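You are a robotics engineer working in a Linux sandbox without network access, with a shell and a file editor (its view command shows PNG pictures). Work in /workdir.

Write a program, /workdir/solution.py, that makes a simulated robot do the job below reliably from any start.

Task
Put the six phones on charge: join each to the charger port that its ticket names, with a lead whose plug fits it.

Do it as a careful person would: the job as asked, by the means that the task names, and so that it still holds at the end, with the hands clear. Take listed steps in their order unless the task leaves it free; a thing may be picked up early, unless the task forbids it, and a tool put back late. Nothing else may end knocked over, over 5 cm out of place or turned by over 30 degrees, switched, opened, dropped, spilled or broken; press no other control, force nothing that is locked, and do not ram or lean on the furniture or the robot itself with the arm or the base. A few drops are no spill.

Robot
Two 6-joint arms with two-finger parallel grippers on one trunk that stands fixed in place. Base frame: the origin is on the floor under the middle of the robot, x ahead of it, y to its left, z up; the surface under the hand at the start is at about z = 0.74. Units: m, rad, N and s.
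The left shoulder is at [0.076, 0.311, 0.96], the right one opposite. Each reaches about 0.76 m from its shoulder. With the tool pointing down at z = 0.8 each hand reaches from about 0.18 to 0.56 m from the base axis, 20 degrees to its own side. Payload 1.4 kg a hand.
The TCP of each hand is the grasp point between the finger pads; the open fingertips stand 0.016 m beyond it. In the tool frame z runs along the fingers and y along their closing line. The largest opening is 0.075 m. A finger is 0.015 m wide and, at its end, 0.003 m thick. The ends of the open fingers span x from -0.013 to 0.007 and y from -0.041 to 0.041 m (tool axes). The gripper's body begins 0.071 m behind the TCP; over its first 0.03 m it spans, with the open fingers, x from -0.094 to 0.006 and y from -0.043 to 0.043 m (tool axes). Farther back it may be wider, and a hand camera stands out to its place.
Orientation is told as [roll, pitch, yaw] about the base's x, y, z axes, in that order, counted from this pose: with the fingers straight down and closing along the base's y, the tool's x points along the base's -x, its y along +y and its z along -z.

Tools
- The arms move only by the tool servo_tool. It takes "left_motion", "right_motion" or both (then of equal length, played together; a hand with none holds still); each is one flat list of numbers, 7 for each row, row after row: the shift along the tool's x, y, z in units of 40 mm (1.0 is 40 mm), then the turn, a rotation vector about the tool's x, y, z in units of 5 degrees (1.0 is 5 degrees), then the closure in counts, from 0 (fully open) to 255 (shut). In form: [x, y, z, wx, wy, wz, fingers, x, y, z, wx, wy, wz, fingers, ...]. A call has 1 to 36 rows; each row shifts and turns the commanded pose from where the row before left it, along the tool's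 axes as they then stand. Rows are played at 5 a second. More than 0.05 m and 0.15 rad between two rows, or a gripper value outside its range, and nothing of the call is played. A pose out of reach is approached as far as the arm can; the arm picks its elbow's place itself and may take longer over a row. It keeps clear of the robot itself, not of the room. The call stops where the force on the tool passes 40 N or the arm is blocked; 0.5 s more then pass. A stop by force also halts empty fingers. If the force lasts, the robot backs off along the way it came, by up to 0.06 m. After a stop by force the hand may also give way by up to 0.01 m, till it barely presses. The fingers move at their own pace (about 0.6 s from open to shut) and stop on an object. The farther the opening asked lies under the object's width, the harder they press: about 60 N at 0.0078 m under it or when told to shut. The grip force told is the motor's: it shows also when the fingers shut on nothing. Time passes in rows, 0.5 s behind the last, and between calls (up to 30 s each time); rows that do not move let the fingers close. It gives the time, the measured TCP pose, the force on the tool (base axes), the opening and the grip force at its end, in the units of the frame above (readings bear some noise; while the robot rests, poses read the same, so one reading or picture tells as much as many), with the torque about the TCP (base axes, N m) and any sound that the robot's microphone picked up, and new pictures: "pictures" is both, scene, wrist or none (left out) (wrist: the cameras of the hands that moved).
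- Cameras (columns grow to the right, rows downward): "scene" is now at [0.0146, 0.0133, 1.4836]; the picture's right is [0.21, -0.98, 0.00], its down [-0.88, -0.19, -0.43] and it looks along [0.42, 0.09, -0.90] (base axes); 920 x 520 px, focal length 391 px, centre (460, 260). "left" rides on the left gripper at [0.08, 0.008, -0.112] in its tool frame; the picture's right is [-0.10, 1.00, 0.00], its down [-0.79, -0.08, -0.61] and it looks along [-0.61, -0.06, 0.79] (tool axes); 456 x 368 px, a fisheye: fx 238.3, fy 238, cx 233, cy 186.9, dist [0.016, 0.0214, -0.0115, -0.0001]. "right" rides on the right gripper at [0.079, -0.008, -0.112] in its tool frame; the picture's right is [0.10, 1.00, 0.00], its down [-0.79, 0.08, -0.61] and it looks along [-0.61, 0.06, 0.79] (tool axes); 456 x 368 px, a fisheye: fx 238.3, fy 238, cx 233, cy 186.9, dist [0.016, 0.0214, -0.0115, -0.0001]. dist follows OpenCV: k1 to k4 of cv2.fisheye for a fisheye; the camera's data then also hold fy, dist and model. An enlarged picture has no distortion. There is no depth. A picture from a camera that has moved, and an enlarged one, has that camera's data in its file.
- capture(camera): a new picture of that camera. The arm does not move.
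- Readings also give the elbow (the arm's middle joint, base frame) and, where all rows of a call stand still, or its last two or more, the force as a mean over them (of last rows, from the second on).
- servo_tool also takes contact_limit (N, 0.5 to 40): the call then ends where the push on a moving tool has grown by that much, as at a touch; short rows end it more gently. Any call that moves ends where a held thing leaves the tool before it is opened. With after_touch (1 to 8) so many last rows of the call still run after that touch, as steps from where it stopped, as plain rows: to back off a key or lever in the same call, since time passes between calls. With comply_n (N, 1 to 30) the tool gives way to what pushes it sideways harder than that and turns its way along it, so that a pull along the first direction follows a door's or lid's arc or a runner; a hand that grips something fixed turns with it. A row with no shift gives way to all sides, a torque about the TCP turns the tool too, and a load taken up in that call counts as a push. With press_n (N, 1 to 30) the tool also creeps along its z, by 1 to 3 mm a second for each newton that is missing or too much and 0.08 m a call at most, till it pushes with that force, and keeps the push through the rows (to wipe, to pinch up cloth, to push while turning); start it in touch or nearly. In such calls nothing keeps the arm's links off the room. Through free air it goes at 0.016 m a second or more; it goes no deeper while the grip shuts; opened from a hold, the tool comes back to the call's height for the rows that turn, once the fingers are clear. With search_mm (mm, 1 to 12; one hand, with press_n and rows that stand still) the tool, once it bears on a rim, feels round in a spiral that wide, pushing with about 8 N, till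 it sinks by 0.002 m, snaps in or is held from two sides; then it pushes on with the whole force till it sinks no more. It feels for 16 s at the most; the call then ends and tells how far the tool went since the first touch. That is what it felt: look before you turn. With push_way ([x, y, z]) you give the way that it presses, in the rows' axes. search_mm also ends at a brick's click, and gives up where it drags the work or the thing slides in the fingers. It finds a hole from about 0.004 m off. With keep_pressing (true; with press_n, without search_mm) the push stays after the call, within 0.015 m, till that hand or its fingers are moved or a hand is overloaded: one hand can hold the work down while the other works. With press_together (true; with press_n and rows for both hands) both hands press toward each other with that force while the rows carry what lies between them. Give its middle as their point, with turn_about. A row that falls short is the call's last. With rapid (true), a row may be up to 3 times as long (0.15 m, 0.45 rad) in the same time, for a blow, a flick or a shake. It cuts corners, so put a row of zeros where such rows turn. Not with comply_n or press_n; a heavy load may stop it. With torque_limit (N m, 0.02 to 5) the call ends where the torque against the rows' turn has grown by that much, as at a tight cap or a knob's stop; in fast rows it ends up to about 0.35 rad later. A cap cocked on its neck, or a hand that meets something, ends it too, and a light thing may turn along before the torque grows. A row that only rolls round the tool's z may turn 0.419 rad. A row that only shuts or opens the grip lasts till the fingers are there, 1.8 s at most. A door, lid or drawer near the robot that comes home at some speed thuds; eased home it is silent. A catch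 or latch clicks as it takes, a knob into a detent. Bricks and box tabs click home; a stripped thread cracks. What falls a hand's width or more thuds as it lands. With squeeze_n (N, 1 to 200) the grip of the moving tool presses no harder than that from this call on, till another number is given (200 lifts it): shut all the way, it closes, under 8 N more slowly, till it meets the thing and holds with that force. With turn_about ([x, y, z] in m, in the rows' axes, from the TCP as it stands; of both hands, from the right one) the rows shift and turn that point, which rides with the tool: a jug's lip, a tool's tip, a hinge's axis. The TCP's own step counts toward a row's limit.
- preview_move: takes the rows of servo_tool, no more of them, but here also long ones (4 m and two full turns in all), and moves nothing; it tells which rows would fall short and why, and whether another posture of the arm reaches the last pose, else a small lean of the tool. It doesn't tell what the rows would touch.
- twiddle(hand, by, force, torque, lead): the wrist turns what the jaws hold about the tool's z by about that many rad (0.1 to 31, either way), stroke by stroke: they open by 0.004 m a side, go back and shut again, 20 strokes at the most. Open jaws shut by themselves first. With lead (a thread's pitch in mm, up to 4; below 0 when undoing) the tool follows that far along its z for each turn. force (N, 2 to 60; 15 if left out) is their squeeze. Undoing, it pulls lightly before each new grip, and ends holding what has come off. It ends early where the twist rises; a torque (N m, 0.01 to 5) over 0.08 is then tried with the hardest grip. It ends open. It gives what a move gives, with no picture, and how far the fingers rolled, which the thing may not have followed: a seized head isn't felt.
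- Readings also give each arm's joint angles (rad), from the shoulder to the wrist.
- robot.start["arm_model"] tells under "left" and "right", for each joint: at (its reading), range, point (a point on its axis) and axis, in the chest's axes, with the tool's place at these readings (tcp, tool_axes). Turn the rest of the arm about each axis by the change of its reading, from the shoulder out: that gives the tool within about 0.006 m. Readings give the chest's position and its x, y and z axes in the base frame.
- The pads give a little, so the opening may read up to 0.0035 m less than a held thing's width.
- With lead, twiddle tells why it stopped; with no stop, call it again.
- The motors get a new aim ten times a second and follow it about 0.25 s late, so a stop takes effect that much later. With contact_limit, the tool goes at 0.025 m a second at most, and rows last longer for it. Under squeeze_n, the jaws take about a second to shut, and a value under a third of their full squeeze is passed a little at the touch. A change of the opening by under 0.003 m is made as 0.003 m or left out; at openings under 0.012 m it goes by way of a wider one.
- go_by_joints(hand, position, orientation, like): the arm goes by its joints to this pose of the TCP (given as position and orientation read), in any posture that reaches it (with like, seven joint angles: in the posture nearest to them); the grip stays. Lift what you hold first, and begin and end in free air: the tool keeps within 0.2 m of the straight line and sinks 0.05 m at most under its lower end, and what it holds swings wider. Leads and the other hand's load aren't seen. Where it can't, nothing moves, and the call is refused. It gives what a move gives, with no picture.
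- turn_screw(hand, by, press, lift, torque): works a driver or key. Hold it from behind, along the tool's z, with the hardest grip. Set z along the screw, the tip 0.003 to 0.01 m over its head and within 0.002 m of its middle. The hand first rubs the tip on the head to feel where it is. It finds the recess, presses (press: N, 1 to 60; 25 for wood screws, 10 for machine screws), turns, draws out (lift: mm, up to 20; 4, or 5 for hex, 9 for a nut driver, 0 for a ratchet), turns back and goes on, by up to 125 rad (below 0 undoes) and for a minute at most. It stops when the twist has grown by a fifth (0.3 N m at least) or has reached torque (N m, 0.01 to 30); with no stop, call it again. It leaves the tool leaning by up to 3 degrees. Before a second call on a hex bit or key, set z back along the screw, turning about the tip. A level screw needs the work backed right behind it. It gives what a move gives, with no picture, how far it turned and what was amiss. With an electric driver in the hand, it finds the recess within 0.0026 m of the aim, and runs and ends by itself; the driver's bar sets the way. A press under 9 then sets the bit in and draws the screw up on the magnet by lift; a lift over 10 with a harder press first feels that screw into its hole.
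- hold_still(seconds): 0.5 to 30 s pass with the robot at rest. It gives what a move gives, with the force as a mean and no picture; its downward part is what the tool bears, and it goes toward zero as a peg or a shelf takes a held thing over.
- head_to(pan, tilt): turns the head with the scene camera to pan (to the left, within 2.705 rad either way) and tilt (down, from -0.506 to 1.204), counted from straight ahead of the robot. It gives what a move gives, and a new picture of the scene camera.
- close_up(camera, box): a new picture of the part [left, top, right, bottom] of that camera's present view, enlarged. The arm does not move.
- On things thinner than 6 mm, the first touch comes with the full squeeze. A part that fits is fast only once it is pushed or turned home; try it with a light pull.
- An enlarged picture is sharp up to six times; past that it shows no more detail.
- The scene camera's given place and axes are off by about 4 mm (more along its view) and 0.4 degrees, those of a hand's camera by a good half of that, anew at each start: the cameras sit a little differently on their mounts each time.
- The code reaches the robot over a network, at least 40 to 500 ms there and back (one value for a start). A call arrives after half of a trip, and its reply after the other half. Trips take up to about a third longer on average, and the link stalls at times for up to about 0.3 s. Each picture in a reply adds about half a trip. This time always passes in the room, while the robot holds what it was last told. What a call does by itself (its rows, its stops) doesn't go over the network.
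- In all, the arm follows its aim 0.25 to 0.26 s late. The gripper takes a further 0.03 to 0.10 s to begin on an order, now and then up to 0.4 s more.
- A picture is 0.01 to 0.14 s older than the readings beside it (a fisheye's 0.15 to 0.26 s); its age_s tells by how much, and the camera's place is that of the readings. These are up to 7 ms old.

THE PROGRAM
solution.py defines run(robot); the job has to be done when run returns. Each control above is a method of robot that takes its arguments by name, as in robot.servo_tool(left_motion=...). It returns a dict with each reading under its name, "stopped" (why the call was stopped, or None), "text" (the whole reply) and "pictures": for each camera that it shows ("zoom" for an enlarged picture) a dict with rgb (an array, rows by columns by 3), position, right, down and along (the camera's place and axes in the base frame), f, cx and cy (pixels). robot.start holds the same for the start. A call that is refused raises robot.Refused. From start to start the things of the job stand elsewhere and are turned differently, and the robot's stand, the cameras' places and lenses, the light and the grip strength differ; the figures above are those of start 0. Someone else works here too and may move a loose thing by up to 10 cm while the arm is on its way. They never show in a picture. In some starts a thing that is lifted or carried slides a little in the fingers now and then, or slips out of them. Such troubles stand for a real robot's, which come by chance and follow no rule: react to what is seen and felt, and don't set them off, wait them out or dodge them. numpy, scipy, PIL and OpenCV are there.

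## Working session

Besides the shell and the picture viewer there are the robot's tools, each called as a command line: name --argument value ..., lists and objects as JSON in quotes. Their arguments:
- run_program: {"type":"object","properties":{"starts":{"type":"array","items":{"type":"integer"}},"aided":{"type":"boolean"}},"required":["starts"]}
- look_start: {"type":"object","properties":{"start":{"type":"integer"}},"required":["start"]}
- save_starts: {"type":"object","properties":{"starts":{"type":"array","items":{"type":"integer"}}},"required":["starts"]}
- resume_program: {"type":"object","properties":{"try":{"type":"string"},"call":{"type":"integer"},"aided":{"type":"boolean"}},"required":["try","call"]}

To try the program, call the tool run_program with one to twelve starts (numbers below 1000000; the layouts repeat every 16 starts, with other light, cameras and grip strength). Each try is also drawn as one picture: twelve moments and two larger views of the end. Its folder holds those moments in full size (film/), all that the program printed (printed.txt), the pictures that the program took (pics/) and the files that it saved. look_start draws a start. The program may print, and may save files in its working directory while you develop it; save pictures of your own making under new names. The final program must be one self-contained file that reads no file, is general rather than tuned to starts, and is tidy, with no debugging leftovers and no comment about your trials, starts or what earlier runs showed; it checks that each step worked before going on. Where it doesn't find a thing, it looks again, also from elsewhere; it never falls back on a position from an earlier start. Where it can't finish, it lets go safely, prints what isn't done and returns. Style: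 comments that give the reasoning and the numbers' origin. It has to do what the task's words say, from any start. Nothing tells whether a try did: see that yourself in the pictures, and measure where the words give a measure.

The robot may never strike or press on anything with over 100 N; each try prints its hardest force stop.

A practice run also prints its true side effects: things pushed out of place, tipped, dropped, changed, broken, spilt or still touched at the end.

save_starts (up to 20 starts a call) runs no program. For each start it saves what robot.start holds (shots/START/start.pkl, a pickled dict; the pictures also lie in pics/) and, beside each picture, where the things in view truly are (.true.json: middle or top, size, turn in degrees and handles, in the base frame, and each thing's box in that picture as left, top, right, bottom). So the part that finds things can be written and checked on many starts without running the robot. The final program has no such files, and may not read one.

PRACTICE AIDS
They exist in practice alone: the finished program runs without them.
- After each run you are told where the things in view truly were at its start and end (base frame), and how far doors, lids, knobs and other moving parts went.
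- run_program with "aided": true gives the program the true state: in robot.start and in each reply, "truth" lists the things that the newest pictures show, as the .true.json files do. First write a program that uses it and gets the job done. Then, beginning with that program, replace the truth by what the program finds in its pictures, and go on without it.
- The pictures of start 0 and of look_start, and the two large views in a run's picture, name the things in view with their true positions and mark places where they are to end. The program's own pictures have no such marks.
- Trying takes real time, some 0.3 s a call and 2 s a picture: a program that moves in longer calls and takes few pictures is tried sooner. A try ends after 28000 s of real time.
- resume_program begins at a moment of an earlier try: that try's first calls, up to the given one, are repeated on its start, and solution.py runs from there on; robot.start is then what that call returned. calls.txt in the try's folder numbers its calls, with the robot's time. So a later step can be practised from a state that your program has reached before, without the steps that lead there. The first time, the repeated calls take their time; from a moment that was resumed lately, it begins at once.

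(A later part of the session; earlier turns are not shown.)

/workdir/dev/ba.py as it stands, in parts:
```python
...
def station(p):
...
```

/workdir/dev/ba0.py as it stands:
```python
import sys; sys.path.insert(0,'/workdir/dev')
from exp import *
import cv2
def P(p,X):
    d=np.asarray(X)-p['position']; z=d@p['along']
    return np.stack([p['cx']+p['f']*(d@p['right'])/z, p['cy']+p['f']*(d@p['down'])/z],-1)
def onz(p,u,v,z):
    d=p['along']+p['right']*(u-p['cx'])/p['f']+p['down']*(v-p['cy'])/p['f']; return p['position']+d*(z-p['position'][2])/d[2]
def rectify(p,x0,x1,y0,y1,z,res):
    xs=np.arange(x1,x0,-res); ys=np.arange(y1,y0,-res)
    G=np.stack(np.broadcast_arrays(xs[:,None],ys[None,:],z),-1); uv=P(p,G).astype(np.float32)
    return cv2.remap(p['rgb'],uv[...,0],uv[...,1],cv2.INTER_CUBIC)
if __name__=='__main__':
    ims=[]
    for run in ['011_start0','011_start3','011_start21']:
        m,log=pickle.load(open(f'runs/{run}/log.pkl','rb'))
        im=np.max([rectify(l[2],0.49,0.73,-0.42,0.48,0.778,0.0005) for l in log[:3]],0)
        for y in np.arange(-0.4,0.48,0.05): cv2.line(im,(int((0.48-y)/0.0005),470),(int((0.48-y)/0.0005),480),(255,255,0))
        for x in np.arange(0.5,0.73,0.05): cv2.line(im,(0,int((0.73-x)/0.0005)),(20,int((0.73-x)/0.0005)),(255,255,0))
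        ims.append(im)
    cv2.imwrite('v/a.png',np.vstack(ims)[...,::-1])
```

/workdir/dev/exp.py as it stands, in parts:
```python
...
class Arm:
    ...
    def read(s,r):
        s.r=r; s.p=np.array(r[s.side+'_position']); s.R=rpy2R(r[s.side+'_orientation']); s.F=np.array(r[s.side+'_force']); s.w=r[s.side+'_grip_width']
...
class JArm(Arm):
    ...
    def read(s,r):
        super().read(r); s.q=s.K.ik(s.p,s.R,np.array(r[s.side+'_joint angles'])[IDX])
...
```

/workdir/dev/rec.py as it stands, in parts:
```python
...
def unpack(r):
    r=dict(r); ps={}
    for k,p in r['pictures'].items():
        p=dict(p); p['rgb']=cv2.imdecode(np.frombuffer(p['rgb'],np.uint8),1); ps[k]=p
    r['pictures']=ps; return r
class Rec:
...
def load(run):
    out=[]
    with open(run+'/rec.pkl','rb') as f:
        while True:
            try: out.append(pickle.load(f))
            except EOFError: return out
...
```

run_program --starts '[1,2,6,7,12]' --aided true

```text
start 1: the program ran to its end; ended at 7 s after 6 calls; force stops 0; side effects: none; picture: runs/012_start1/film.png
truly, at the start (base frame, m): white lead middle [0.309, 0.044, 0.742]; white wide plug middle [0.45, 0.021, 0.744], turned -108.0 degrees; white small plug middle [0.438, -0.019, 0.744], turned -108.0 degrees; black lead middle [0.308, 0.218, 0.742]; black wide plug middle [0.422, 0.305, 0.745], turned -64.0 degrees; black pin plug middle [0.446, 0.27, 0.744], turned -62.0 degrees; yellow lead middle [0.32, -0.236, 0.743]; yellow wide plug middle [0.461, -0.241, 0.744], turned -98.0 degrees; yellow small plug middle [0.458, -0.283, 0.744], turned -100.0 degrees; teal lead middle [0.297, 0.246, 0.743]; teal wide plug middle [0.438, 0.21, 0.745], turned -115.0 degrees; teal small plug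 middle [0.417, 0.169, 0.744], turned -111.0 degrees; pink lead middle [0.365, 0.107, 0.743]; pink wide plug middle [0.494, 0.176, 0.744], turned -94.0 degrees; pink small plug middle [0.492, 0.134, 0.744], turned -94.0 degrees; brown lead middle [0.295, -0.193, 0.742]
truly, at the end (base frame, m): white lead middle [0.309, 0.044, 0.742]; white wide plug middle [0.45, 0.021, 0.744], turned -108.0 degrees; white small plug middle [0.438, -0.019, 0.744], turned -108.0 degrees; black lead middle [0.308, 0.218, 0.742]; black wide plug middle [0.422, 0.305, 0.745], turned -64.0 degrees; black pin plug middle [0.446, 0.27, 0.744], turned -62.0 degrees; yellow lead middle [0.32, -0.236, 0.743]; yellow wide plug middle [0.461, -0.241, 0.744], turned -98.0 degrees; yellow small plug middle [0.458, -0.283, 0.744], turned -100.0 degrees; teal lead middle [0.297, 0.246, 0.743]; teal wide plug middle [0.438, 0.21, 0.745], turned -115.0 degrees; teal small plug middle [0.417, 0.169, 0.744], turned -111.0 degrees; pink lead middle [0.365, 0.107, 0.743]; pink wide plug middle [0.494, 0.176, 0.744], turned -94.0 degrees; pink small plug middle [0.492, 0.134, 0.744], turned -94.0 degrees; brown lead middle [0.295, -0.193, 0.742]
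312.6 1186.3 (520, 920, 3) 16

start 2: the program ran to its end; ended at 5 s after 6 calls; force stops 0; side effects: none; picture: runs/012_start2/film.png
truly, at the start (base frame, m): white lead middle [0.325, 0.043, 0.743]; white wide plug middle [0.465, 0.013, 0.744], turned -112.0 degrees; white small plug middle [0.451, -0.027, 0.744], turned -111.0 degrees; black lead middle [0.337, 0.402, 0.742]; black wide plug middle [0.468, 0.344, 0.744], turned -122.0 degrees; black pin plug middle [0.449, 0.306, 0.744], turned -122.0 degrees; yellow lead middle [0.273, -0.22, 0.742]; yellow wide plug middle [0.413, -0.247, 0.744], turned -110.0 degrees; yellow small plug middle [0.4, -0.287, 0.744], turned -110.0 degrees; teal lead middle [0.313, 0.187, 0.742]; teal wide plug middle [0.45, 0.231, 0.744], turned -81.0 degrees; teal small plug middle [0.457, 0.189, 0.744], turned -81.0 degrees; pink lead middle [0.311, 0.113, 0.743]; pink wide plug middle [0.456, 0.128, 0.744], turned -91.0 degrees; pink small plug middle [0.45, 0.088, 0.744], turned -92.0 degrees; brown lead middle [0.337, -0.193, 0.742]
truly, at the end (base frame, m): white lead middle [0.325, 0.043, 0.743]; white wide plug middle [0.465, 0.013, 0.744], turned -112.0 degrees; white small plug middle [0.451, -0.027, 0.744], turned -111.0 degrees; black lead middle [0.337, 0.402, 0.742]; black wide plug middle [0.468, 0.344, 0.744], turned -122.0 degrees; black pin plug middle [0.449, 0.306, 0.744], turned -122.0 degrees; yellow lead middle [0.273, -0.22, 0.742]; yellow wide plug middle [0.413, -0.247, 0.744], turned -110.0 degrees; yellow small plug middle [0.4, -0.287, 0.744], turned -110.0 degrees; teal lead middle [0.313, 0.187, 0.742]; teal wide plug middle [0.45, 0.231, 0.744], turned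 -81.0 degrees; teal small plug middle [0.457, 0.189, 0.744], turned -81.0 degrees; pink lead middle [0.311, 0.113, 0.743]; pink wide plug middle [0.456, 0.128, 0.744], turned -91.0 degrees; pink small plug middle [0.45, 0.088, 0.744], turned -92.0 degrees; brown lead middle [0.337, -0.193, 0.742]
366.9 1177.6 (520, 920, 3) 16

start 6: the program ran to its end; ended at 4 s after 6 calls; force stops 0; side effects: none; picture: runs/012_start6/film.png
truly, at the start (base frame, m): white lead middle [0.354, -0.001, 0.743]; white wide plug middle [0.491, -0.037, 0.744], turned -112.0 degrees; white small plug middle [0.478, -0.077, 0.744], turned -113.0 degrees; black lead middle [0.359, 0.327, 0.742]; black wide plug middle [0.495, 0.371, 0.744], turned -80.0 degrees; black pin plug middle [0.507, 0.33, 0.744], turned -80.0 degrees; yellow lead middle [0.278, -0.307, 0.742]; yellow wide plug middle [0.396, -0.226, 0.744], turned -64.0 degrees; yellow small plug middle [0.415, -0.263, 0.744], turned -64.0 degrees; teal lead middle [0.362, 0.175, 0.742]; teal wide plug middle [0.488, 0.185, 0.744], turned -66.0 degrees; teal small plug middle [0.506, 0.147, 0.744], turned -67.0 degrees; pink lead middle [0.332, 0.044, 0.743]; pink wide plug middle [0.45, 0.126, 0.744], turned -66.0 degrees; pink small plug middle [0.468, 0.088, 0.744], turned -64.0 degrees; brown lead middle [0.324, -0.142, 0.742]
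truly, at the end (base frame, m): white lead middle [0.354, -0.001, 0.743]; white wide plug middle [0.491, -0.037, 0.744], turned -112.0 degrees; white small plug middle [0.478, -0.077, 0.744], turned -113.0 degrees; black lead middle [0.359, 0.327, 0.742]; black wide plug middle [0.495, 0.371, 0.744], turned -80.0 degrees; black pin plug middle [0.507, 0.33, 0.744], turned -80.0 degrees; yellow lead middle [0.278, -0.307, 0.742]; yellow wide plug middle [0.396, -0.226, 0.744], turned -64.0 degrees; yellow small plug middle [0.415, -0.263, 0.744], turned -64.0 degrees; teal lead middle [0.362, 0.175, 0.742]; teal wide plug middle [0.488, 0.185, 0.744], turned -66.0 degrees; teal small plug middle [0.506, 0.147, 0.744], turned -67.0 degrees; pink lead middle [0.332, 0.044, 0.743]; pink wide plug middle [0.45, 0.126, 0.744], turned -66.0 degrees; pink small plug middle [0.468, 0.088, 0.744], turned -64.0 degrees; brown lead middle [0.324, -0.142, 0.742]
361.0 1180.7 (520, 920, 3) 16

start 7: the program ran to its end; ended at 4 s after 6 calls; force stops 0; side effects: none; picture: runs/012_start7/film.png
truly, at the start (base frame, m): white lead middle [0.324, 0.064, 0.744]; white wide plug middle [0.455, 0.006, 0.744], turned -122.0 degrees; white small plug middle [0.433, -0.029, 0.744], turned -123.0 degrees; black lead middle [0.297, 0.249, 0.742]; black wide plug middle [0.414, 0.332, 0.744], turned -63.0 degrees; black pin plug middle [0.437, 0.297, 0.744], turned -63.0 degrees; yellow lead middle [0.317, -0.173, 0.743]; yellow wide plug middle [0.458, -0.207, 0.744], turned -112.0 degrees; yellow small plug middle [0.437, -0.247, 0.744], turned -108.0 degrees; teal lead middle [0.367, 0.109, 0.743]; teal wide plug middle [0.487, 0.187, 0.744], turned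 -67.0 degrees; teal small plug middle [0.505, 0.15, 0.744], turned -67.0 degrees; pink lead middle [0.311, 0.1, 0.745]; pink wide plug middle [0.447, 0.146, 0.744], turned -79.0 degrees; pink small plug middle [0.454, 0.104, 0.744], turned -78.0 degrees; brown lead middle [0.304, -0.196, 0.743]
truly, at the end (base frame, m): white lead middle [0.324, 0.064, 0.744]; white wide plug middle [0.455, 0.006, 0.744], turned -122.0 degrees; white small plug middle [0.433, -0.029, 0.744], turned -123.0 degrees; black lead middle [0.297, 0.249, 0.742]; black wide plug middle [0.414, 0.332, 0.744], turned -63.0 degrees; black pin plug middle [0.437, 0.297, 0.744], turned -63.0 degrees; yellow lead middle [0.317, -0.173, 0.743]; yellow wide plug middle [0.458, -0.207, 0.744], turned -112.0 degrees; yellow small plug middle [0.437, -0.247, 0.744], turned -108.0 degrees; teal lead middle [0.367, 0.109, 0.743]; teal wide plug middle [0.487, 0.187, 0.744], turned -67.0 degrees; teal small plug middle [0.505, 0.15, 0.744], turned -67.0 degrees; pink lead middle [0.311, 0.1, 0.745]; pink wide plug middle [0.447, 0.146, 0.744], turned -79.0 degrees; pink small plug middle [0.454, 0.104, 0.744], turned -78.0 degrees; brown lead middle [0.304, -0.196, 0.743]
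318.0 1181.0 (520, 920, 3) 16

start 12: the program ran to its end; ended at 5 s after 6 calls; force stops 0; side effects: none; picture: runs/012_start12/film.png
truly, at the start (base frame, m): white lead middle [0.379, -0.156, 0.743]; white wide plug middle [0.505, -0.099, 0.744], turned -72.0 degrees; white small plug middle [0.519, -0.139, 0.744], turned -72.0 degrees; black lead middle [0.33, 0.277, 0.742]; black wide plug middle [0.461, 0.33, 0.744], turned -77.0 degrees; black pin plug middle [0.478, 0.292, 0.744], turned -76.0 degrees; yellow lead middle [0.368, -0.276, 0.742]; yellow wide plug middle [0.487, -0.196, 0.744], turned -65.0 degrees; yellow small plug middle [0.506, -0.234, 0.744], turned -65.0 degrees; teal lead middle [0.335, 0.224, 0.743]; teal wide plug middle [0.477, 0.209, 0.744], turned -104.0 degrees; teal small plug middle [0.468, 0.168, 0.744], turned -105.0 degrees; pink lead middle [0.344, 0.103, 0.742]; pink wide plug middle [0.486, 0.116, 0.744], turned -93.0 degrees; pink small plug middle [0.485, 0.074, 0.744], turned -93.0 degrees; brown lead middle [0.293, -0.069, 0.742]
truly, at the end (base frame, m): white lead middle [0.379, -0.156, 0.743]; white wide plug middle [0.505, -0.099, 0.744], turned -72.0 degrees; white small plug middle [0.519, -0.139, 0.744], turned -72.0 degrees; black lead middle [0.33, 0.277, 0.742]; black wide plug middle [0.461, 0.33, 0.744], turned -77.0 degrees; black pin plug middle [0.478, 0.292, 0.744], turned -76.0 degrees; yellow lead middle [0.368, -0.276, 0.742]; yellow wide plug middle [0.487, -0.196, 0.744], turned -65.0 degrees; yellow small plug middle [0.506, -0.234, 0.744], turned -65.0 degrees; teal lead middle [0.335, 0.224, 0.743]; teal wide plug middle [0.477, 0.209, 0.744], turned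 -104.0 degrees; teal small plug middle [0.468, 0.168, 0.744], turned -105.0 degrees; pink lead middle [0.344, 0.103, 0.742]; pink wide plug middle [0.486, 0.116, 0.744], turned -93.0 degrees; pink small plug middle [0.485, 0.074, 0.744], turned -93.0 degrees; brown lead middle [0.293, -0.069, 0.742]
352.5 1182.5 (520, 920, 3) 16
```

```bash
cd /workdir; cat > dev/t1.py <<'E'
from ba0 import *
from rec import *
ims=[]
for s in (1,2,6,7,12):
    log=[unpack(l[2]) for l in load(f'runs/012_start{s}')]
    zs=[l['pictures']['zoom'] for l in log if 'zoom' in l['pictures']]
    r=[rectify(z,0.25,0.68,-0.45,0.5,0.745,0.001) for z in zs]
    im=r[1].copy(); im[:,:340]=r[0][:,:340]; im[:,620:]=r[2][:,620:]
    ims.append(im)
ims.append(cv2.resize(log[3]['pictures']['scene']['rgb'],ims[0].shape[1::-1]))
cv2.imwrite('v/a.png',np.vstack([np.hstack(ims[i:i+2]) for i in (0,2,4)])[...,::-1])
print({k:v for k,v in zs[0].items() if k!='rgb'})
print({k:v for k,v in log[0]['pictures']['left'].items() if k!='rgb'})
print(log[0].keys()); print(log[0]['arm_model']['left'])
E
python3 dev/t1.py
```

```text
{'position': array([ 0.0274, -0.0001,  1.4954]), 'right': array([-0.0013, -1.    ,  0.    ]), 'down': array([-0.8133,  0.0011, -0.5818]), 'along': array([ 0.5818, -0.0008, -0.8133]), 'f': 1182.5, 'cx': 877.7, 'cy': 137.5, 'age_s': 0.047}
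{'position': array([0.1815, 0.4704, 1.0846]), 'right': array([ 0.0894,  0.996 , -0.0021]), 'down': array([ 0.7963, -0.0702,  0.6008]), 'along': array([ 0.5983, -0.0553, -0.7994]), 'f': 238.3, 'cx': 233.0, 'cy': 186.9, 'fy': 238.0, 'dist': array([ 0.016 ,  0.0214, -0.0115, -0.0001]), 'model': 'fisheye', 'age_s': 0.222}
dict_keys(['stopped', 'text', 'time', 'left_position', 'left_orientation', 'left_force', 'left_ft_torque', 'left_grip_width', 'left_grasp_force', 'left_joint angles', 'left_elbow', 'right_position', 'right_orientation', 'right_force', 'right_ft_torque', 'right_grip_width', 'right_grasp_force', 'right_joint angles', 'right_elbow', 'chest position', 'chest axes', 'head pan, tilt', 'truth', 'pictures', 'arm_model'])
{'at': [-0.5894, 0.09163, 0.0, 1.76348, 1.2987, 1.5783, -0.5805], 'range': [[-2.58309, 3.01942], [-1.53589, 2.05949], [0.0, 0.0], [0.03491, 3.05433], [-1.53589, 1.53589], [0.03491, 3.10669], [-2.05949, 2.05949]], 'point': [[0.06, 0.3, -0.0409], [0.0766, 0.3111, 0.0], [0.0766, 0.3111, 0.0], [0.0967, 0.3245, 0.2629], [0.3062, 0.4646, 0.2518], [0.3383, 0.4861, 0.1773], [0.3049, 0.4641, 0.1425]], 'axis': [[0.0, 0.0, -1.0], [-0.5558, 0.8313, 0.0], [0.0, 0.0, 0.0], [-0.5558, 0.8313, 0.0], [-0.5558, 0.8313, 0.0], [0.8312, 0.5558, -0.0122], [0.0143, 0.0006, 0.9999]], 'slides': [False, False, False, False, False, False, False], 'tcp': [0.2591, 0.4636, 0.0121], 'tool_axes': [[-0.9999, -0.0087, 0.0143], [-0.0087, 1.0, -0.0005], [-0.0143, -0.0006, -0.9999]]}
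```

View /workdir/v/a.png

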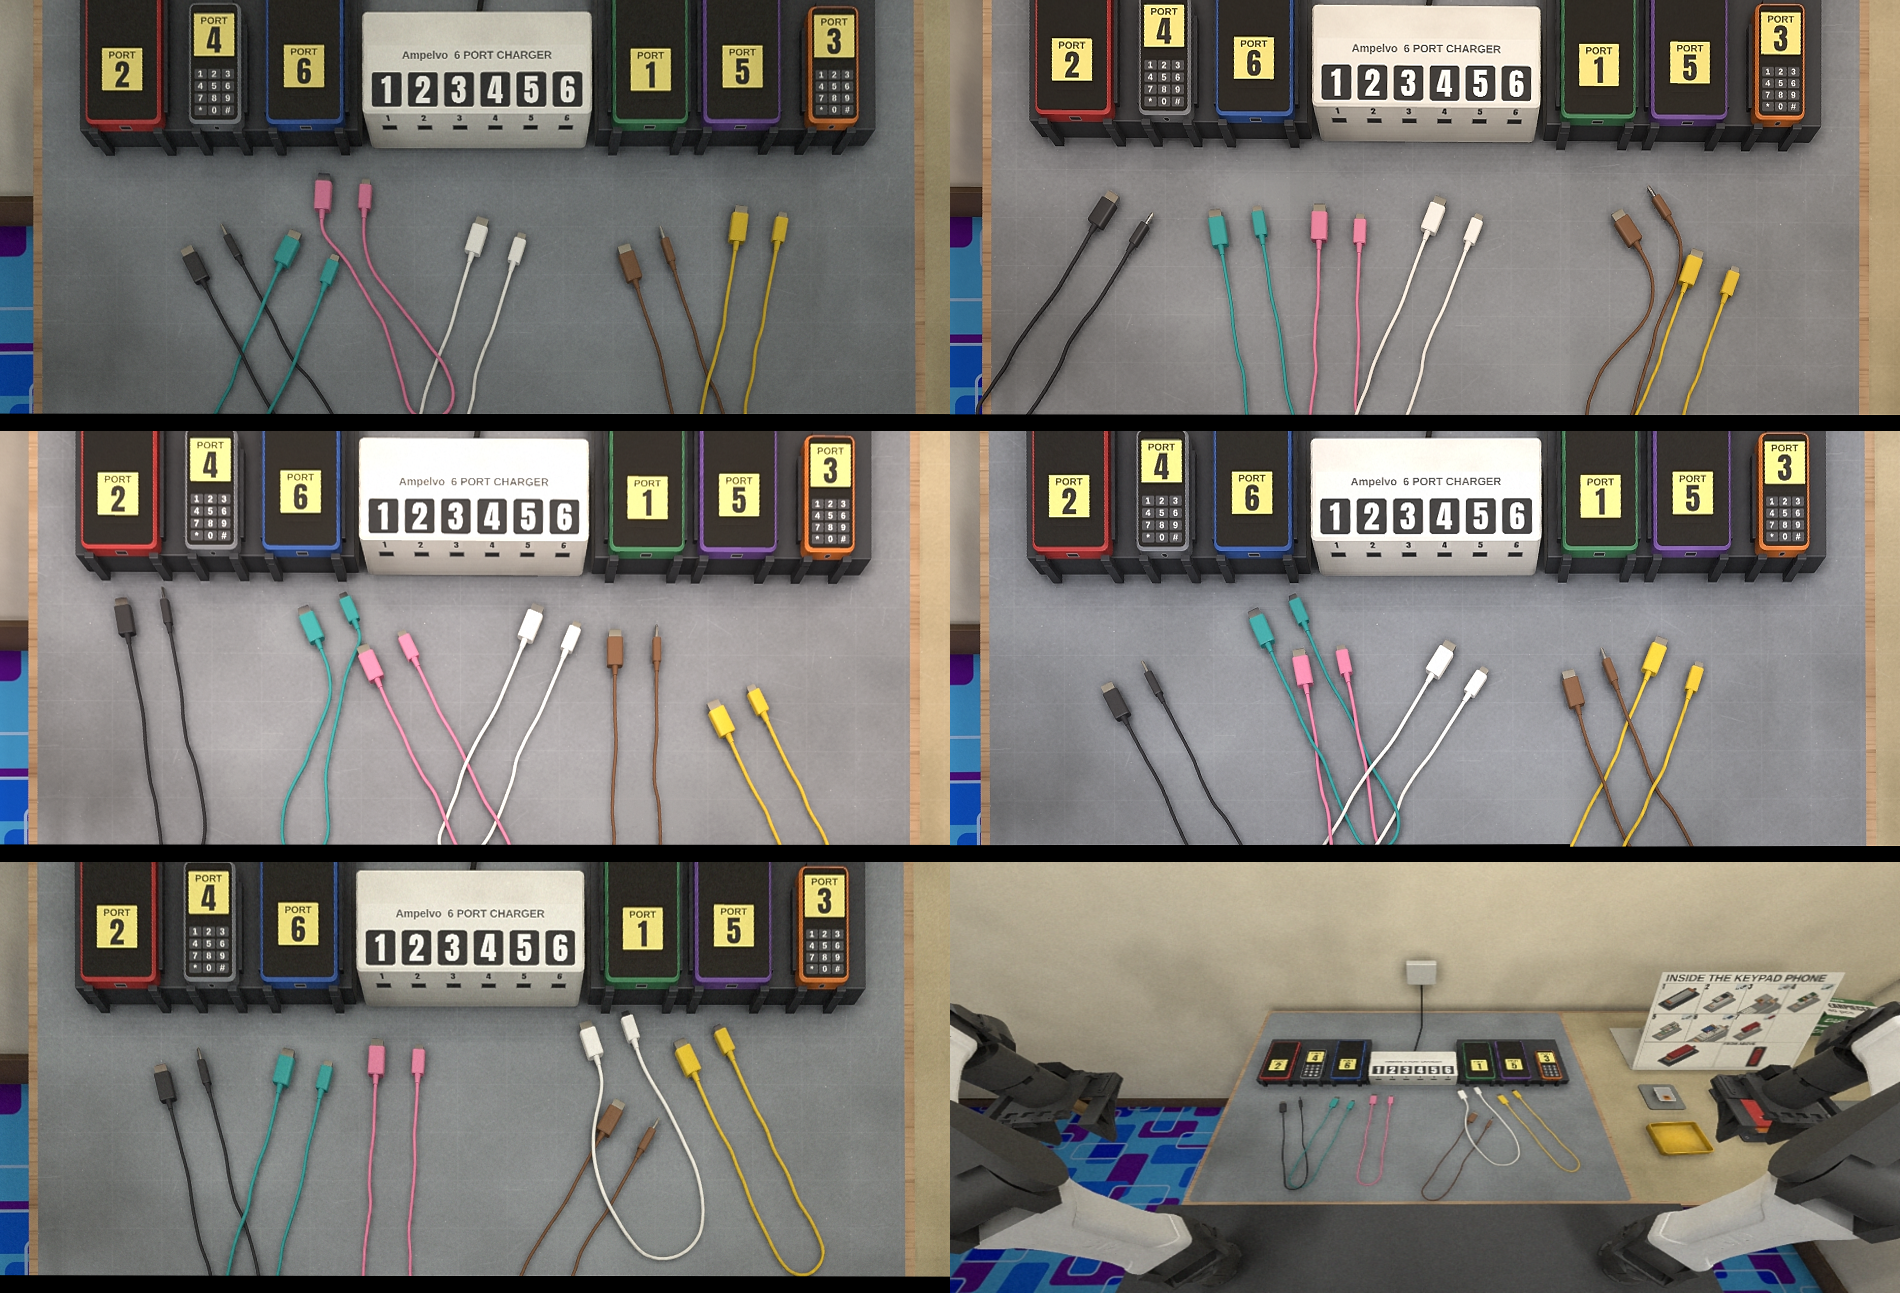

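```bash
mkdir -p /workdir/src; cd /workdir; cat > src/a_geom.py <<'E'
"""Put six phones on charge.

HEADER
"""
import cv2
import numpy as np
from scipy import ndimage
from scipy.optimize import linear_sum_assignment
from scipy.spatial.transform import Rotation

DEG = np.pi / 180
X, Y, Z = np.eye(3)


class Setback(Exception):
    """A step did not work out; the hand has to let go and the table be looked at anew."""


# ---------------------------------------------------------------- geometry

def rigid(shift=(0, 0, 0), turn=np.eye(3)):
    pose = np.eye(4)
    pose[:3, :3], pose[:3, 3] = turn, shift
    return pose


def turned(axis, angle):
    return rigid(turn=Rotation.from_rotvec(np.multiply(axis, angle)).as_matrix())


def motion(six):
    """The pose that a shift and a rotation vector stand for."""
    return rigid(six[:3], Rotation.from_rotvec(six[3:]).as_matrix())


def as_six(pose):
    return np.r_[pose[:3, 3], Rotation.from_matrix(pose[:3, :3]).as_rotvec()]


def inverse(pose):
    return rigid(-pose[:3, :3].T @ pose[:3, 3], pose[:3, :3].T)


def carry(pose, points):
    return np.asarray(points, float) @ pose[:3, :3].T + pose[:3, 3]


def between(start, end, part):
    """The pose so far along the straight way from start to end."""
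    return start @ motion(as_six(inverse(start) @ end) * part)


def heading(pose):
    return np.arctan2(pose[1, 0], pose[0, 0])


def spread(mm, degrees):
    """Covariance of a pose from the standard deviations of its shifts and turns."""
    return np.diag(np.r_[np.ones(3) * mm, np.ones(3) * degrees * DEG] ** 2)


def corners(xs, ys, zs):
    return np.array([(x, y, z) for x in xs for y in ys for z in zs], float)


# ---------------------------------------------------------------- pictures

class View:
    """A pinhole picture. `told` is the camera's pose as the robot gives it, `pose` the best
    guess of it in the station frame; its axes are the picture's right, down and along."""

    def __init__(self, picture, correction=np.eye(4)):
        self.rgb = picture["rgb"].astype(np.float32)
        self.f = picture["f"]
        self.centre = np.array([picture["cx"], picture["cy"]]) - 0.5
        self.size = np.array(self.rgb.shape[1::-1])
        self.told = camera_pose(picture)
        self.pose = correction @ self.told

    def pixels(self, seen):
        """Pixels of points given in the camera's frame."""
        return self.centre + self.f * seen[..., :2] / np.maximum(seen[..., 2:], 1.0)

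    def project(self, points):
        return self.pixels(carry(inverse(self.pose), points))

    def inside(self, pixels, margin=0):
        return np.all((pixels >= margin) & (pixels <= self.size - 1 - margin), axis=-1)

    def cover(self, solids):
        """Mask of what convex solids hide; each is given by its corners in the station frame."""
        mask = np.zeros(self.rgb.shape[:2], np.uint8)
        for solid in solids:
            cv2.fillConvexPoly(mask, cv2.convexHull(self.project(solid).round().astype(np.int32)), 1)
        return mask


def camera_pose(picture):
    axes = np.column_stack([picture["right"], picture["down"], picture["along"]])
    return rigid(1000 * np.asarray(picture["position"]), Rotation.from_matrix(axes).as_matrix())


def sample(image, pixels):
    pixels = pixels.astype(np.float32)
    return cv2.remap(image, pixels[..., 0], pixels[..., 1], cv2.INTER_LINEAR, borderMode=cv2.BORDER_REPLICATE)


def lattice(xs, ys, zs):
    """Points of a plane, one of the three being a single number; rows and columns as given."""
    return np.stack(np.meshgrid(xs, ys, zs, indexing="ij"), -1).squeeze()


def flatten(views, points):
    """Picture of a lattice of points, each from the view that has it farthest from its border."""
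    image = np.zeros(points.shape[:2] + (3,), np.float32)
    best = np.zeros(points.shape[:2])
    for view in views:
        pixels = view.project(points)
        room = np.minimum(pixels, view.size - 1 - pixels).min(-1)
        image[room > best] = sample(view.rgb, pixels)[room > best]
        best = np.maximum(best, room)
    return image


def profiles(image, pixels, normals, reach):
    """The image along each normal, in steps of a pixel, averaged a little along the edge."""
    line = pixels[:, None] + normals[:, None] * np.arange(-reach, reach + 1)[:, None]
    side = normals[:, None, ::-1] * (1, -1)
    return np.mean([sample(image, line + side * k) for k in (-1.5, 0, 1.5)], axis=0)


def steepest(slope, fit_to_be_edge, reach):
    """Offset of the steepest allowed place within reach of each profile's middle; nan for none."""
    offsets = np.arange(slope.shape[1]) - slope.shape[1] // 2
    before, after = np.roll(slope, 1, 1), np.roll(slope, -1, 1)
    peak = (slope >= before) & (slope > after) & fit_to_be_edge & (np.abs(offsets) <= reach)
    worth = np.where(peak, slope / (1 + (offsets / reach) ** 2), 0)
    at = np.arange(len(slope)), worth.argmax(1)
    vertex = (before[at] - after[at]) / np.minimum(2 * (before[at] + after[at] - 2 * slope[at]), -1e-6)
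    return np.where(worth[at] > 0, offsets[at[1]] + vertex, np.nan)


def fit_pose(view, guess, doubt, outline, find, reaches, noise):
    """Fit a thing's edges to a picture, by robust least squares with the guess as a prior.

    guess: the thing's pose in the camera's frame; doubt: its covariance, in the thing's frame.
    outline(pose) gives points on edges (thing's frame), their normals in the picture and tags;
    find(pixels, normals, tags, reach) how far along its normal each edge is seen.
    reaches: how far to look in each round (mm); noise: the error of one such sighting (mm).
    Returns the correction of the guess, its covariance, the points and which of them agree.
    """
    prior, change = np.linalg.inv(doubt), np.zeros(6)
    for reach in reaches:
        pose = guess @ motion(change)
        points, normals, tags = outline(pose)
        if len(points) == 0:
            return change, doubt, points, np.zeros(0, bool)
        seen = carry(pose, points)
        scale = view.f / seen[:, 2]
        offsets = find(view.pixels(seen), normals, tags, max(2, round(reach * np.median(scale))))
        found = np.isfinite(offsets)
        across = np.c_[normals, -np.sum(normals * seen[:, :2], 1) / seen[:, 2]] @ pose[:3, :3]
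        slopes = np.c_[across, np.cross(points, across)]
        wanted = np.nan_to_num(offsets) / scale + slopes @ change
        fine = max(0.15, 0.5 / np.median(scale))  # neither model nor picture is better than this
        for width in np.maximum(fine, reach * np.array([1, 0.5, 0.3, 0.2, 0.2])):
            weights = found / (1 + ((wanted - slopes @ change) / width) ** 2) / noise ** 2
            known = prior + slopes.T @ (slopes * weights[:, None])
            change = np.linalg.solve(known, slopes.T @ (weights * wanted))
    return change, np.linalg.inv(known), points, found & (np.abs(wanted - slopes @ change) < 2.5 * fine)
E
cat > src/b_station.py <<'E'


# ---------------------------------------------------------------- the station

# Sizes of the equipment, measured from pictures.
PORT_HEIGHT = 30.0                       # every port, on the charger and on the cradled phones
PORT_PITCH = 34.0
CHARGER_TOP, CHARGER_HALF = 50.0, 106.0
NUMBER_X, NUMBER_HALF = 21.8, (16.4, 13.9)  # black number plates on the charger's top
PHONE_TOP = 36.8
TICKET_HALF = (20.2, 19.1)
OPENING = {"wide": (6.6, 2.8), "small": (4.6, 1.7), "pin": (2.0, 2.0)}  # half width, half height


class Port:
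    def __init__(self, name, kind, y):
        self.name, self.kind = name, kind
        self.place = np.array([0.0, y, PORT_HEIGHT])

    def edges(self):
        half_width, half_height = OPENING[self.kind]
        if self.kind != "pin":
            return panel_edges(self.place, Y * half_width, Z * half_height, 1)
        angles = np.arange(16) * np.pi / 8
        out = np.outer(np.cos(angles), Y) + np.outer(np.sin(angles), Z)
        return np.hstack([self.place + out * half_width, out, np.cross(out, X), np.ones((16, 1))])


def panel_edges(middle, first, second, sign):
    """Samples of a rectangle's edges, kept off its corners: rows of point, outward direction,
    direction along the edge, and +1 where the outside is the brighter side, else -1."""
    rows = []
    for out, along in ((first, second), (-first, second), (second, first), (-second, first)):
        length = np.linalg.norm(along)
        for part in np.linspace(-0.65, 0.65, 7 if length > 4 else 4):
            rows.append(np.r_[middle + out + part * along, out / np.linalg.norm(out), along / length, sign])
    return np.array(rows)


class Station:
    """The charger and the phones in a row with it, as edges that a camera can be located by."""

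    def __init__(self):
        self.charger = [Port(f"charger port {k + 1}", "wide", (2.5 - k) * PORT_PITCH) for k in range(6)]
        self.phones = []   # their ports
        self.tickets = []  # middles, in the order of the phones

    def edges(self):
        plates = [panel_edges(np.array([NUMBER_X, port.place[1], CHARGER_TOP]),
                              X * NUMBER_HALF[0], Y * NUMBER_HALF[1], 1) for port in self.charger]
        tickets = [panel_edges(middle, X * TICKET_HALF[0], Y * TICKET_HALF[1], -1) for middle in self.tickets]
        return np.vstack(plates + tickets + [port.edges() for port in self.charger + self.phones])

    def locate(self, view, doubt, hidden=()):
        """Correct view.pose by the edges in sight. Returns the covariance left and the number
        of edge samples that agree, with the share that they make up of those in sight."""
        edges = self.edges()
        mask = view.cover(hidden)
        pixels = view.project(edges[:, :3])
        edges = edges[view.inside(pixels, 5) & (sample(mask, pixels[None])[0] == 0)]
        if len(edges) < 8:
            return doubt, 0, 0.0
        start = coarse_fit(view, edges, doubt)
        change, left, _, agree = fit_edges(view, start, edges, doubt, (1.5, 1.0, 0.6, 0.4))
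        view.pose = inverse(start @ motion(change))
        return left, agree.sum(), agree.mean()


def edge_normals(view, pose, edges):
    """Pixels of edge samples and their normals in the picture, pointing to the brighter side."""
    pixels, out, along = (view.pixels(carry(pose, edges[:, :3] + 0.1 * step))
                          for step in (0, edges[:, 3:6], edges[:, 6:9]))
    normals = (along - pixels)[:, ::-1] * (1, -1)
    normals *= (np.sign(np.sum(normals * (out - pixels), 1)) * edges[:, 9])[:, None]
    return pixels, normals / (np.linalg.norm(normals, axis=1, keepdims=True) + 1e-12)


def fit_edges(view, guess, edges, doubt, reaches):
    grey = view.rgb.mean(2)

    def outline(pose):
        return edges[:, :3], edge_normals(view, pose, edges)[1], None

    def find(pixels, normals, _, reach):
        line = profiles(grey, pixels, normals, reach + 4)
        slope = ndimage.gaussian_filter1d(line, 1.0, order=1)
        return steepest(slope, slope > 2.0 + 0.03 * line, reach)  # well above the cameras' grain

    return fit_pose(view, guess, doubt, outline, find, reaches, noise=0.4)
E
cat > dev/t2.py <<'E'
from ba0 import *
from rec import *
log=[unpack(l[2]) for l in load(f'runs/012_start12')]
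print([{k:v for k,v in l['pictures'].get('zoom',l['pictures'].get('scene',{})).items() if k in('f','cx','cy')} for l in log]); print([l[1] for l in load('runs/012_start12')])
m,log=pickle.load(open('runs/011_start0/log.pkl','rb'))
for l in log[3:6]: print({k:v for k,v in l[2].items() if k!='rgb'})
print(open('runs/011_start0/pics/'+sorted(os.listdir('runs/011_start0/pics'))[20]).read())
E
python3 dev/t2.py
```

```text
[{'f': 352.5, 'cx': 460.0, 'cy': 260.0}, {}, {}, {'f': 352.5, 'cx': 460.0, 'cy': 260.0}, {'f': 1182.5, 'cx': 877.7, 'cy': 137.5}, {'f': 1182.5, 'cx': 490.2, 'cy': 137.5}, {'f': 1182.5, 'cx': 102.7, 'cy': 137.5}]
[{}, {'hand': 'left', 'position': [0.25, 0.5, 1.0], 'orientation': [0, 0, 0]}, {'hand': 'right', 'position': [0.25, -0.5, 1.0], 'orientation': [0, 0, 0]}, {'pan': 0, 'tilt': 0.95}, {'camera': 'scene', 'box': [258, 219, 413, 374]}, {'camera': 'scene', 'box': [373, 219, 529, 374]}, {'camera': 'scene', 'box': [489, 219, 644, 374]}]
{'position': array([0.3733, 0.3574, 0.8567]), 'right': array([0.083 , 0.9956, 0.0439]), 'down': array([ 0.3854, -0.0727,  0.9199]), 'along': array([ 0.919 , -0.0594, -0.3896]), 'f': 400.1, 'cx': 218.4, 'cy': 253.2, 'age_s': 0.193}
{'position': array([0.3733, 0.3574, 0.8567]), 'right': array([0.083 , 0.9956, 0.0439]), 'down': array([ 0.3857, -0.0727,  0.9197]), 'along': array([ 0.9189, -0.0594, -0.39  ]), 'f': 1145.4, 'cx': 207.7, 'cy': 285.2, 'age_s': 0.176}
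{'position': array([0.375 , 0.2766, 0.8575]), 'right': array([0.0857, 0.9951, 0.048 ]), 'down': array([ 0.3763, -0.0769,  0.9234]), 'along': array([ 0.9225, -0.0611, -0.381 ]), 'f': 397.4, 'cx': 216.0, 'cy': 262.3, 'age_s': 0.204}
{"position": [0.375, 0.2766, 0.8575], "right": [0.0857, 0.9951, 0.048], "down": [0.3763, -0.0769, 0.9234], "along": [0.9225, -0.0611, -0.381], "f": 1142.4, "cx": 202.3, "cy": 305.7, "age_s": 0.187}
```

```bash
cd /workdir; python3 - <<'E'
import re
s=open('src/a_geom.py').read()
s=s.replace("def fit_pose(view, guess, doubt, outline, find, reaches, noise):","def fit_pose(view, guess, doubt, outline, find, reaches, noise, change=np.zeros(6)):")
s=s.replace("    prior, change = np.linalg.inv(doubt), np.zeros(6)\n","    prior = np.linalg.inv(doubt)\n")
open('src/a_geom.py','w').write(s)
s=open('src/b_station.py').read()
s=s.replace('''        start = coarse_fit(view, edges, doubt)
        change, left, _, agree = fit_edges(view, start, edges, doubt, (1.5, 1.0, 0.6, 0.4))
        view.pose = inverse(start @ motion(change))
''','''        guess = inverse(view.pose)
        change, left, _, agree = fit_edges(view, guess, edges, doubt, (3.0, 2.0, 1.2, 0.7, 0.5),
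                                           rough_change(view, edges, doubt))
        view.pose = inverse(guess @ motion(change))
''')
s=s.replace("def fit_edges(view, guess, edges, doubt, reaches):","def fit_edges(view, guess, edges, doubt, reaches, change=np.zeros(6)):")
s=s.replace("reaches, noise=0.4)","reaches, 0.4, change)")
s+='''

def rough_change(view, edges, doubt):
    """Where the edges fit the picture best, of all shifts, rolls and distances that the doubt allows.
    The search is done at one pixel to the millimetre."""
    guess, points = inverse(view.pose), edges[:, :3]
    middle, ahead = points.mean(0), view.pose[:3, 2]
    shrink = min(1.0, carry(guess, middle)[2] / view.f)
    slopes = np.stack([(view.pixels(carry(guess @ motion(step), points)) - view.project(points)) / 1e-4
                       for step in 1e-4 * np.eye(6)], -1)
    reach = int(np.clip(3 * shrink * np.sqrt(np.trace(slopes.mean(0) @ doubt @ slopes.mean(0).T)), 3, 45))
    roll_steps = int(2.5 * np.sqrt(ahead @ doubt[3:, 3:] @ ahead) / DEG)
    towards = np.r_[ahead, np.cross(middle, ahead)]
    range_step = 0.025 * carry(guess, middle)[2]
    range_steps = int(2.5 * np.sqrt(towards @ doubt @ towards) / range_step)

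    grey = np.log(cv2.resize(view.rgb.mean(2), None, fx=shrink, fy=shrink, interpolation=cv2.INTER_AREA) + 40)
    rise = np.stack([ndimage.gaussian_filter(grey, 1.0, order=order) for order in ((0, 1), (1, 0))], -1)
    rise = np.pad(np.clip(rise, -0.1, 0.1), ((2 * reach,) * 2, (2 * reach,) * 2, (0, 0)))
    windows = np.lib.stride_tricks.sliding_window_view(rise, (2 * reach + 1,) * 2, axis=(0, 1))
    best, wanted = -np.inf, None
    for roll in np.arange(-roll_steps, roll_steps + 1) * DEG:
        for farther in np.arange(-range_steps, range_steps + 1) * range_step:
            pose = guess @ rigid(middle + ahead * farther) @ turned(ahead, roll) @ rigid(-middle)
            pixels, normals = edge_normals(view, pose, edges)
            u, v = np.clip(((pixels + 0.5) * shrink).astype(int) + reach, 0, np.array(windows.shape[1::-1]) - 1).T
            score = np.tensordot(normals.astype(np.float32), windows[v, u], 2)
            if score.max() > best:
                shift = np.array(np.unravel_index(score.argmax(), score.shape)[::-1]) - reach
                best, wanted = score.max(), pixels + shift / shrink
    slopes, weight = slopes.reshape(-1, 6), 10 * shrink ** 2 / len(points)
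    return np.linalg.solve(np.linalg.inv(doubt) + weight * slopes.T @ slopes,
                           weight * slopes.T @ (wanted - view.project(points)).ravel())
'''
open('src/b_station.py','w').write(s)
E
cat > src/c_scene.py <<'E'


# ---------------------------------------------------------------- the head camera

MAT_IN_BASE = 740.0  # the task gives the height of the surface


def best_match(image, template):
    """Score and middle (row, column) of the place where a template fits an image best."""
    score = cv2.matchTemplate(image, template.astype(np.float32), cv2.TM_CCOEFF_NORMED)
    at = np.unravel_index(score.argmax(), score.shape)
    return score[at], np.array(at) + (np.array(template.shape) - 1) / 2


def find_charger(view):
    """Pose of the station in the base frame, from the white top with its six black plates."""
    step = 2.0
    plan = lattice(np.arange(-10, 75, step), np.arange(-116, 117, step), CHARGER_TOP)
    template = (plan[..., 0] > -30) & (np.abs(plan[..., 1]) < CHARGER_HALF)
    on_plate = np.abs(plan[..., 1] % PORT_PITCH - PORT_PITCH / 2) < NUMBER_HALF[1]
    template = template * (1 - 0.7 * (on_plate & (np.abs(plan[..., 0] - NUMBER_X) < NUMBER_HALF[0])))
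    field = lattice(np.arange(-450, 450, step), np.arange(-550, 550, step), CHARGER_TOP)
    found = []
    for yaw in np.arange(-30, 31, 2) * DEG:
        frame = rigid((500, 0, MAT_IN_BASE)) @ turned(Z, yaw)
        score, at = best_match(flatten([view], carry(frame, field)).mean(2), template)
        found.append((score, frame @ rigid(field[0, 0] + np.r_[at * step, 0] - plan.mean((0, 1)))))
    score, pose = max(found, key=lambda pair: pair[0])
    return pose if score > 0.55 else None


def glyph(image):
    """The largest bright blot of a grey image, cut out and scaled to a common size."""
    labels, _ = ndimage.label(image > (np.percentile(image, 5) + np.percentile(image, 95)) / 2)
    largest = 1 + np.bincount(labels.ravel())[1:].argmax()
    rows, columns = ndimage.find_objects(labels)[largest - 1]
    middle, half = (columns.start + columns.stop - 1) / 2, (rows.stop - rows.start) * 0.35
    grid = lattice(np.linspace(rows.start, rows.stop - 1, 40), np.linspace(middle - half, middle + half, 28), 0)
    shape = cv2.GaussianBlur(sample((labels == largest).astype(np.float32), grid[..., 1::-1]), (0, 0), 1.0)
    shape -= shape.mean()
    return shape.ravel() / np.linalg.norm(shape)


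class Head:
    """The scene camera: surveys the station once and shows the mat whenever it is asked to."""

    def __init__(self, robot):
        self.robot = robot
        self.station = Station()
        self.overview = None
        self.correction = np.eye(4)  # from the base frame, as this camera has it, to the station frame
        self.jobs = []               # (a phone's port, the charger port that its ticket names)

    def zoom(self, point, width):
        """An enlarged picture that is about so many mm wide at a point."""
        self.overview.pose = self.correction @ self.overview.told
        size = self.overview.size
        half = np.maximum(width / 2 * self.overview.f / carry(inverse(self.overview.pose), point)[2], size[0] / 12)
        half = half * size / size[0]
        middle = np.clip(self.overview.project(point), half, size - half)
        box = [int(v) for v in np.r_[middle - half, middle + half]]
        return View(self.robot.close_up(camera="scene", box=box)["pictures"]["zoom"], self.correction)

    def survey(self):
        """Find the charger, the phones and their ports, and read the tickets."""
        for pan, tilt in ((0.0, 0.95), (0.0, 0.85), (0.25, 0.95), (-0.25, 0.95), (0.0, 1.1)):
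            self.overview = View(self.robot.head_to(pan=pan, tilt=tilt)["pictures"]["scene"])
            pose = find_charger(self.overview)
            if pose is None:
                continue
            self.station, self.correction = Station(), inverse(pose)
            self.register(self.zoom((20, 0, 40), 300), spread((6, 6, 6), (0.5, 0.5, 2)))
            views = [self.zoom((40, y, 40), 360) for y in (270, 0, -270)]
            self.find_phones(views)
            if len(self.station.phones) == 6 and self.read_tickets(views):
                return True
        return False

    def register(self, view, doubt):
        _, count, _ = self.station.locate(view, doubt)
        if count > 100:
            self.correction = view.pose @ inverse(view.told)

    def find_phones(self, views):
        """Each yellow ticket marks a phone; its port is in the end face, in line with the ticket."""
        plan = lattice(np.arange(10, 130, 0.5), np.arange(-440, 440, 0.5), PHONE_TOP)
        image = flatten(views, plan)
        yellow = image[..., :2].min(2) - image[..., 2]
        labels, _ = ndimage.label(ndimage.binary_fill_holes(yellow > 0.5 * np.percentile(yellow, 97)))
        for rows, columns in reversed(sorted(ndimage.find_objects(labels), key=lambda box: box[1].start)):
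            patch = plan[rows, columns].reshape(-1, 3)
            if np.abs(np.ptp(patch, axis=0)[:2] / 2 - TICKET_HALF).max() > 2.5:
                continue
            ticket = patch.mean(0)
            view = max(views, key=lambda v: -abs(v.project(ticket)[0] - v.size[0] / 2))
            port = self.find_port(view, ticket[1], len(self.station.phones) + 1)
            edges = panel_edges(ticket, X * TICKET_HALF[0], Y * TICKET_HALF[1], -1)
            shift = fit_edges(view, inverse(view.pose), edges, spread((2, 2, 0.01), 0.001), (1.5, 0.7))[0]
            self.station.phones.append(port)
            self.station.tickets.append(ticket + shift[:3])

    @staticmethod
    def find_port(view, y, number):
        """A dark opening in a light rim: flat for a small plug, round for a pin."""
        step = 0.2
        face = lattice(0, np.arange(-12, 12.1, step), np.arange(-6, 6.1, step))
        image = flatten([view], face + (0, y, PORT_HEIGHT)).min(2)
        near = np.abs(lattice(0, np.arange(-7, 7.1, step), np.arange(-3.6, 3.7, step))[..., 1:])
        outside = {"small": (near - OPENING["small"]).max(2), "pin": np.linalg.norm(near, axis=2) - OPENING["pin"][0]}
        matches = {kind: best_match(image, ndimage.gaussian_filter((gap > 0) * (0.4 + 0.6 * (gap < 0.7)), 2))
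                   for kind, gap in outside.items()}
        kind = max(matches, key=lambda k: matches[k][0])
        DBG('port', number, {k: (round(float(m[0]), 2), m[1]) for k, m in matches.items()})
        return Port(f"phone {number} from the left", kind, y + face[0, 0, 1] + matches[kind][1][0] * step)

    def read_tickets(self, views):
        """The tickets are in the type of the charger's own numbers, which so serve as patterns."""
        numbers = [glyph(flatten(views, lattice(np.arange(15, -15, -0.3), np.arange(12, -12, -0.3), 0)
                                 + (NUMBER_X, port.place[1], CHARGER_TOP)).mean(2)) for port in self.station.charger]
        written = [glyph(-flatten(views, lattice(np.arange(10, -19.5, -0.3), np.arange(14, -14, -0.3), 0)
                                  + ticket).mean(2)) for ticket in self.station.tickets]
        likeness = np.array(written) @ np.array(numbers).T
        phones, ports = linear_sum_assignment(-likeness)
        DBG('tickets', ports + 1, likeness[phones, ports].round(2), np.sort(likeness, 1)[:, -2].round(2))
        self.jobs = [(self.station.phones[i], self.station.charger[j]) for i, j in zip(phones, ports)]
        return likeness[phones, ports].min() > 0.6
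E
cat > dev/build.py <<'E'
import glob,sys
src=''.join(open(f).read() for f in sorted(glob.glob('/workdir/src/?_*.py')))
open('/workdir/dev/sol.py','w').write(src+'\n\nDBG = print\nSHOW = lambda *a, **k: None\n')
E
python3 dev/build.py
cat > solution.py <<'E'
import sys; sys.path.insert(0,'/workdir/dev')
from sol import *
from rec import Rec
np.set_printoptions(precision=2,suppress=True,linewidth=200)
def run(robot):
    robot=Rec(robot)
    for s,y in (('left',.5),('right',-.5)): robot.go_by_joints(hand=s,position=[0.25,y,1.0],orientation=[0,0,0])
    h=Head(robot); print(h.survey())
    x=as_six(inverse(h.correction)); print(x[:3],x[3:]/DEG)
    print([(p.kind,round(p.place[1],1)) for p in h.station.phones]); print(np.array(h.station.tickets).T)
    for y in (280,0,-280): h.zoom((-90,y,0),330)
E
```

```text
(no output)
```

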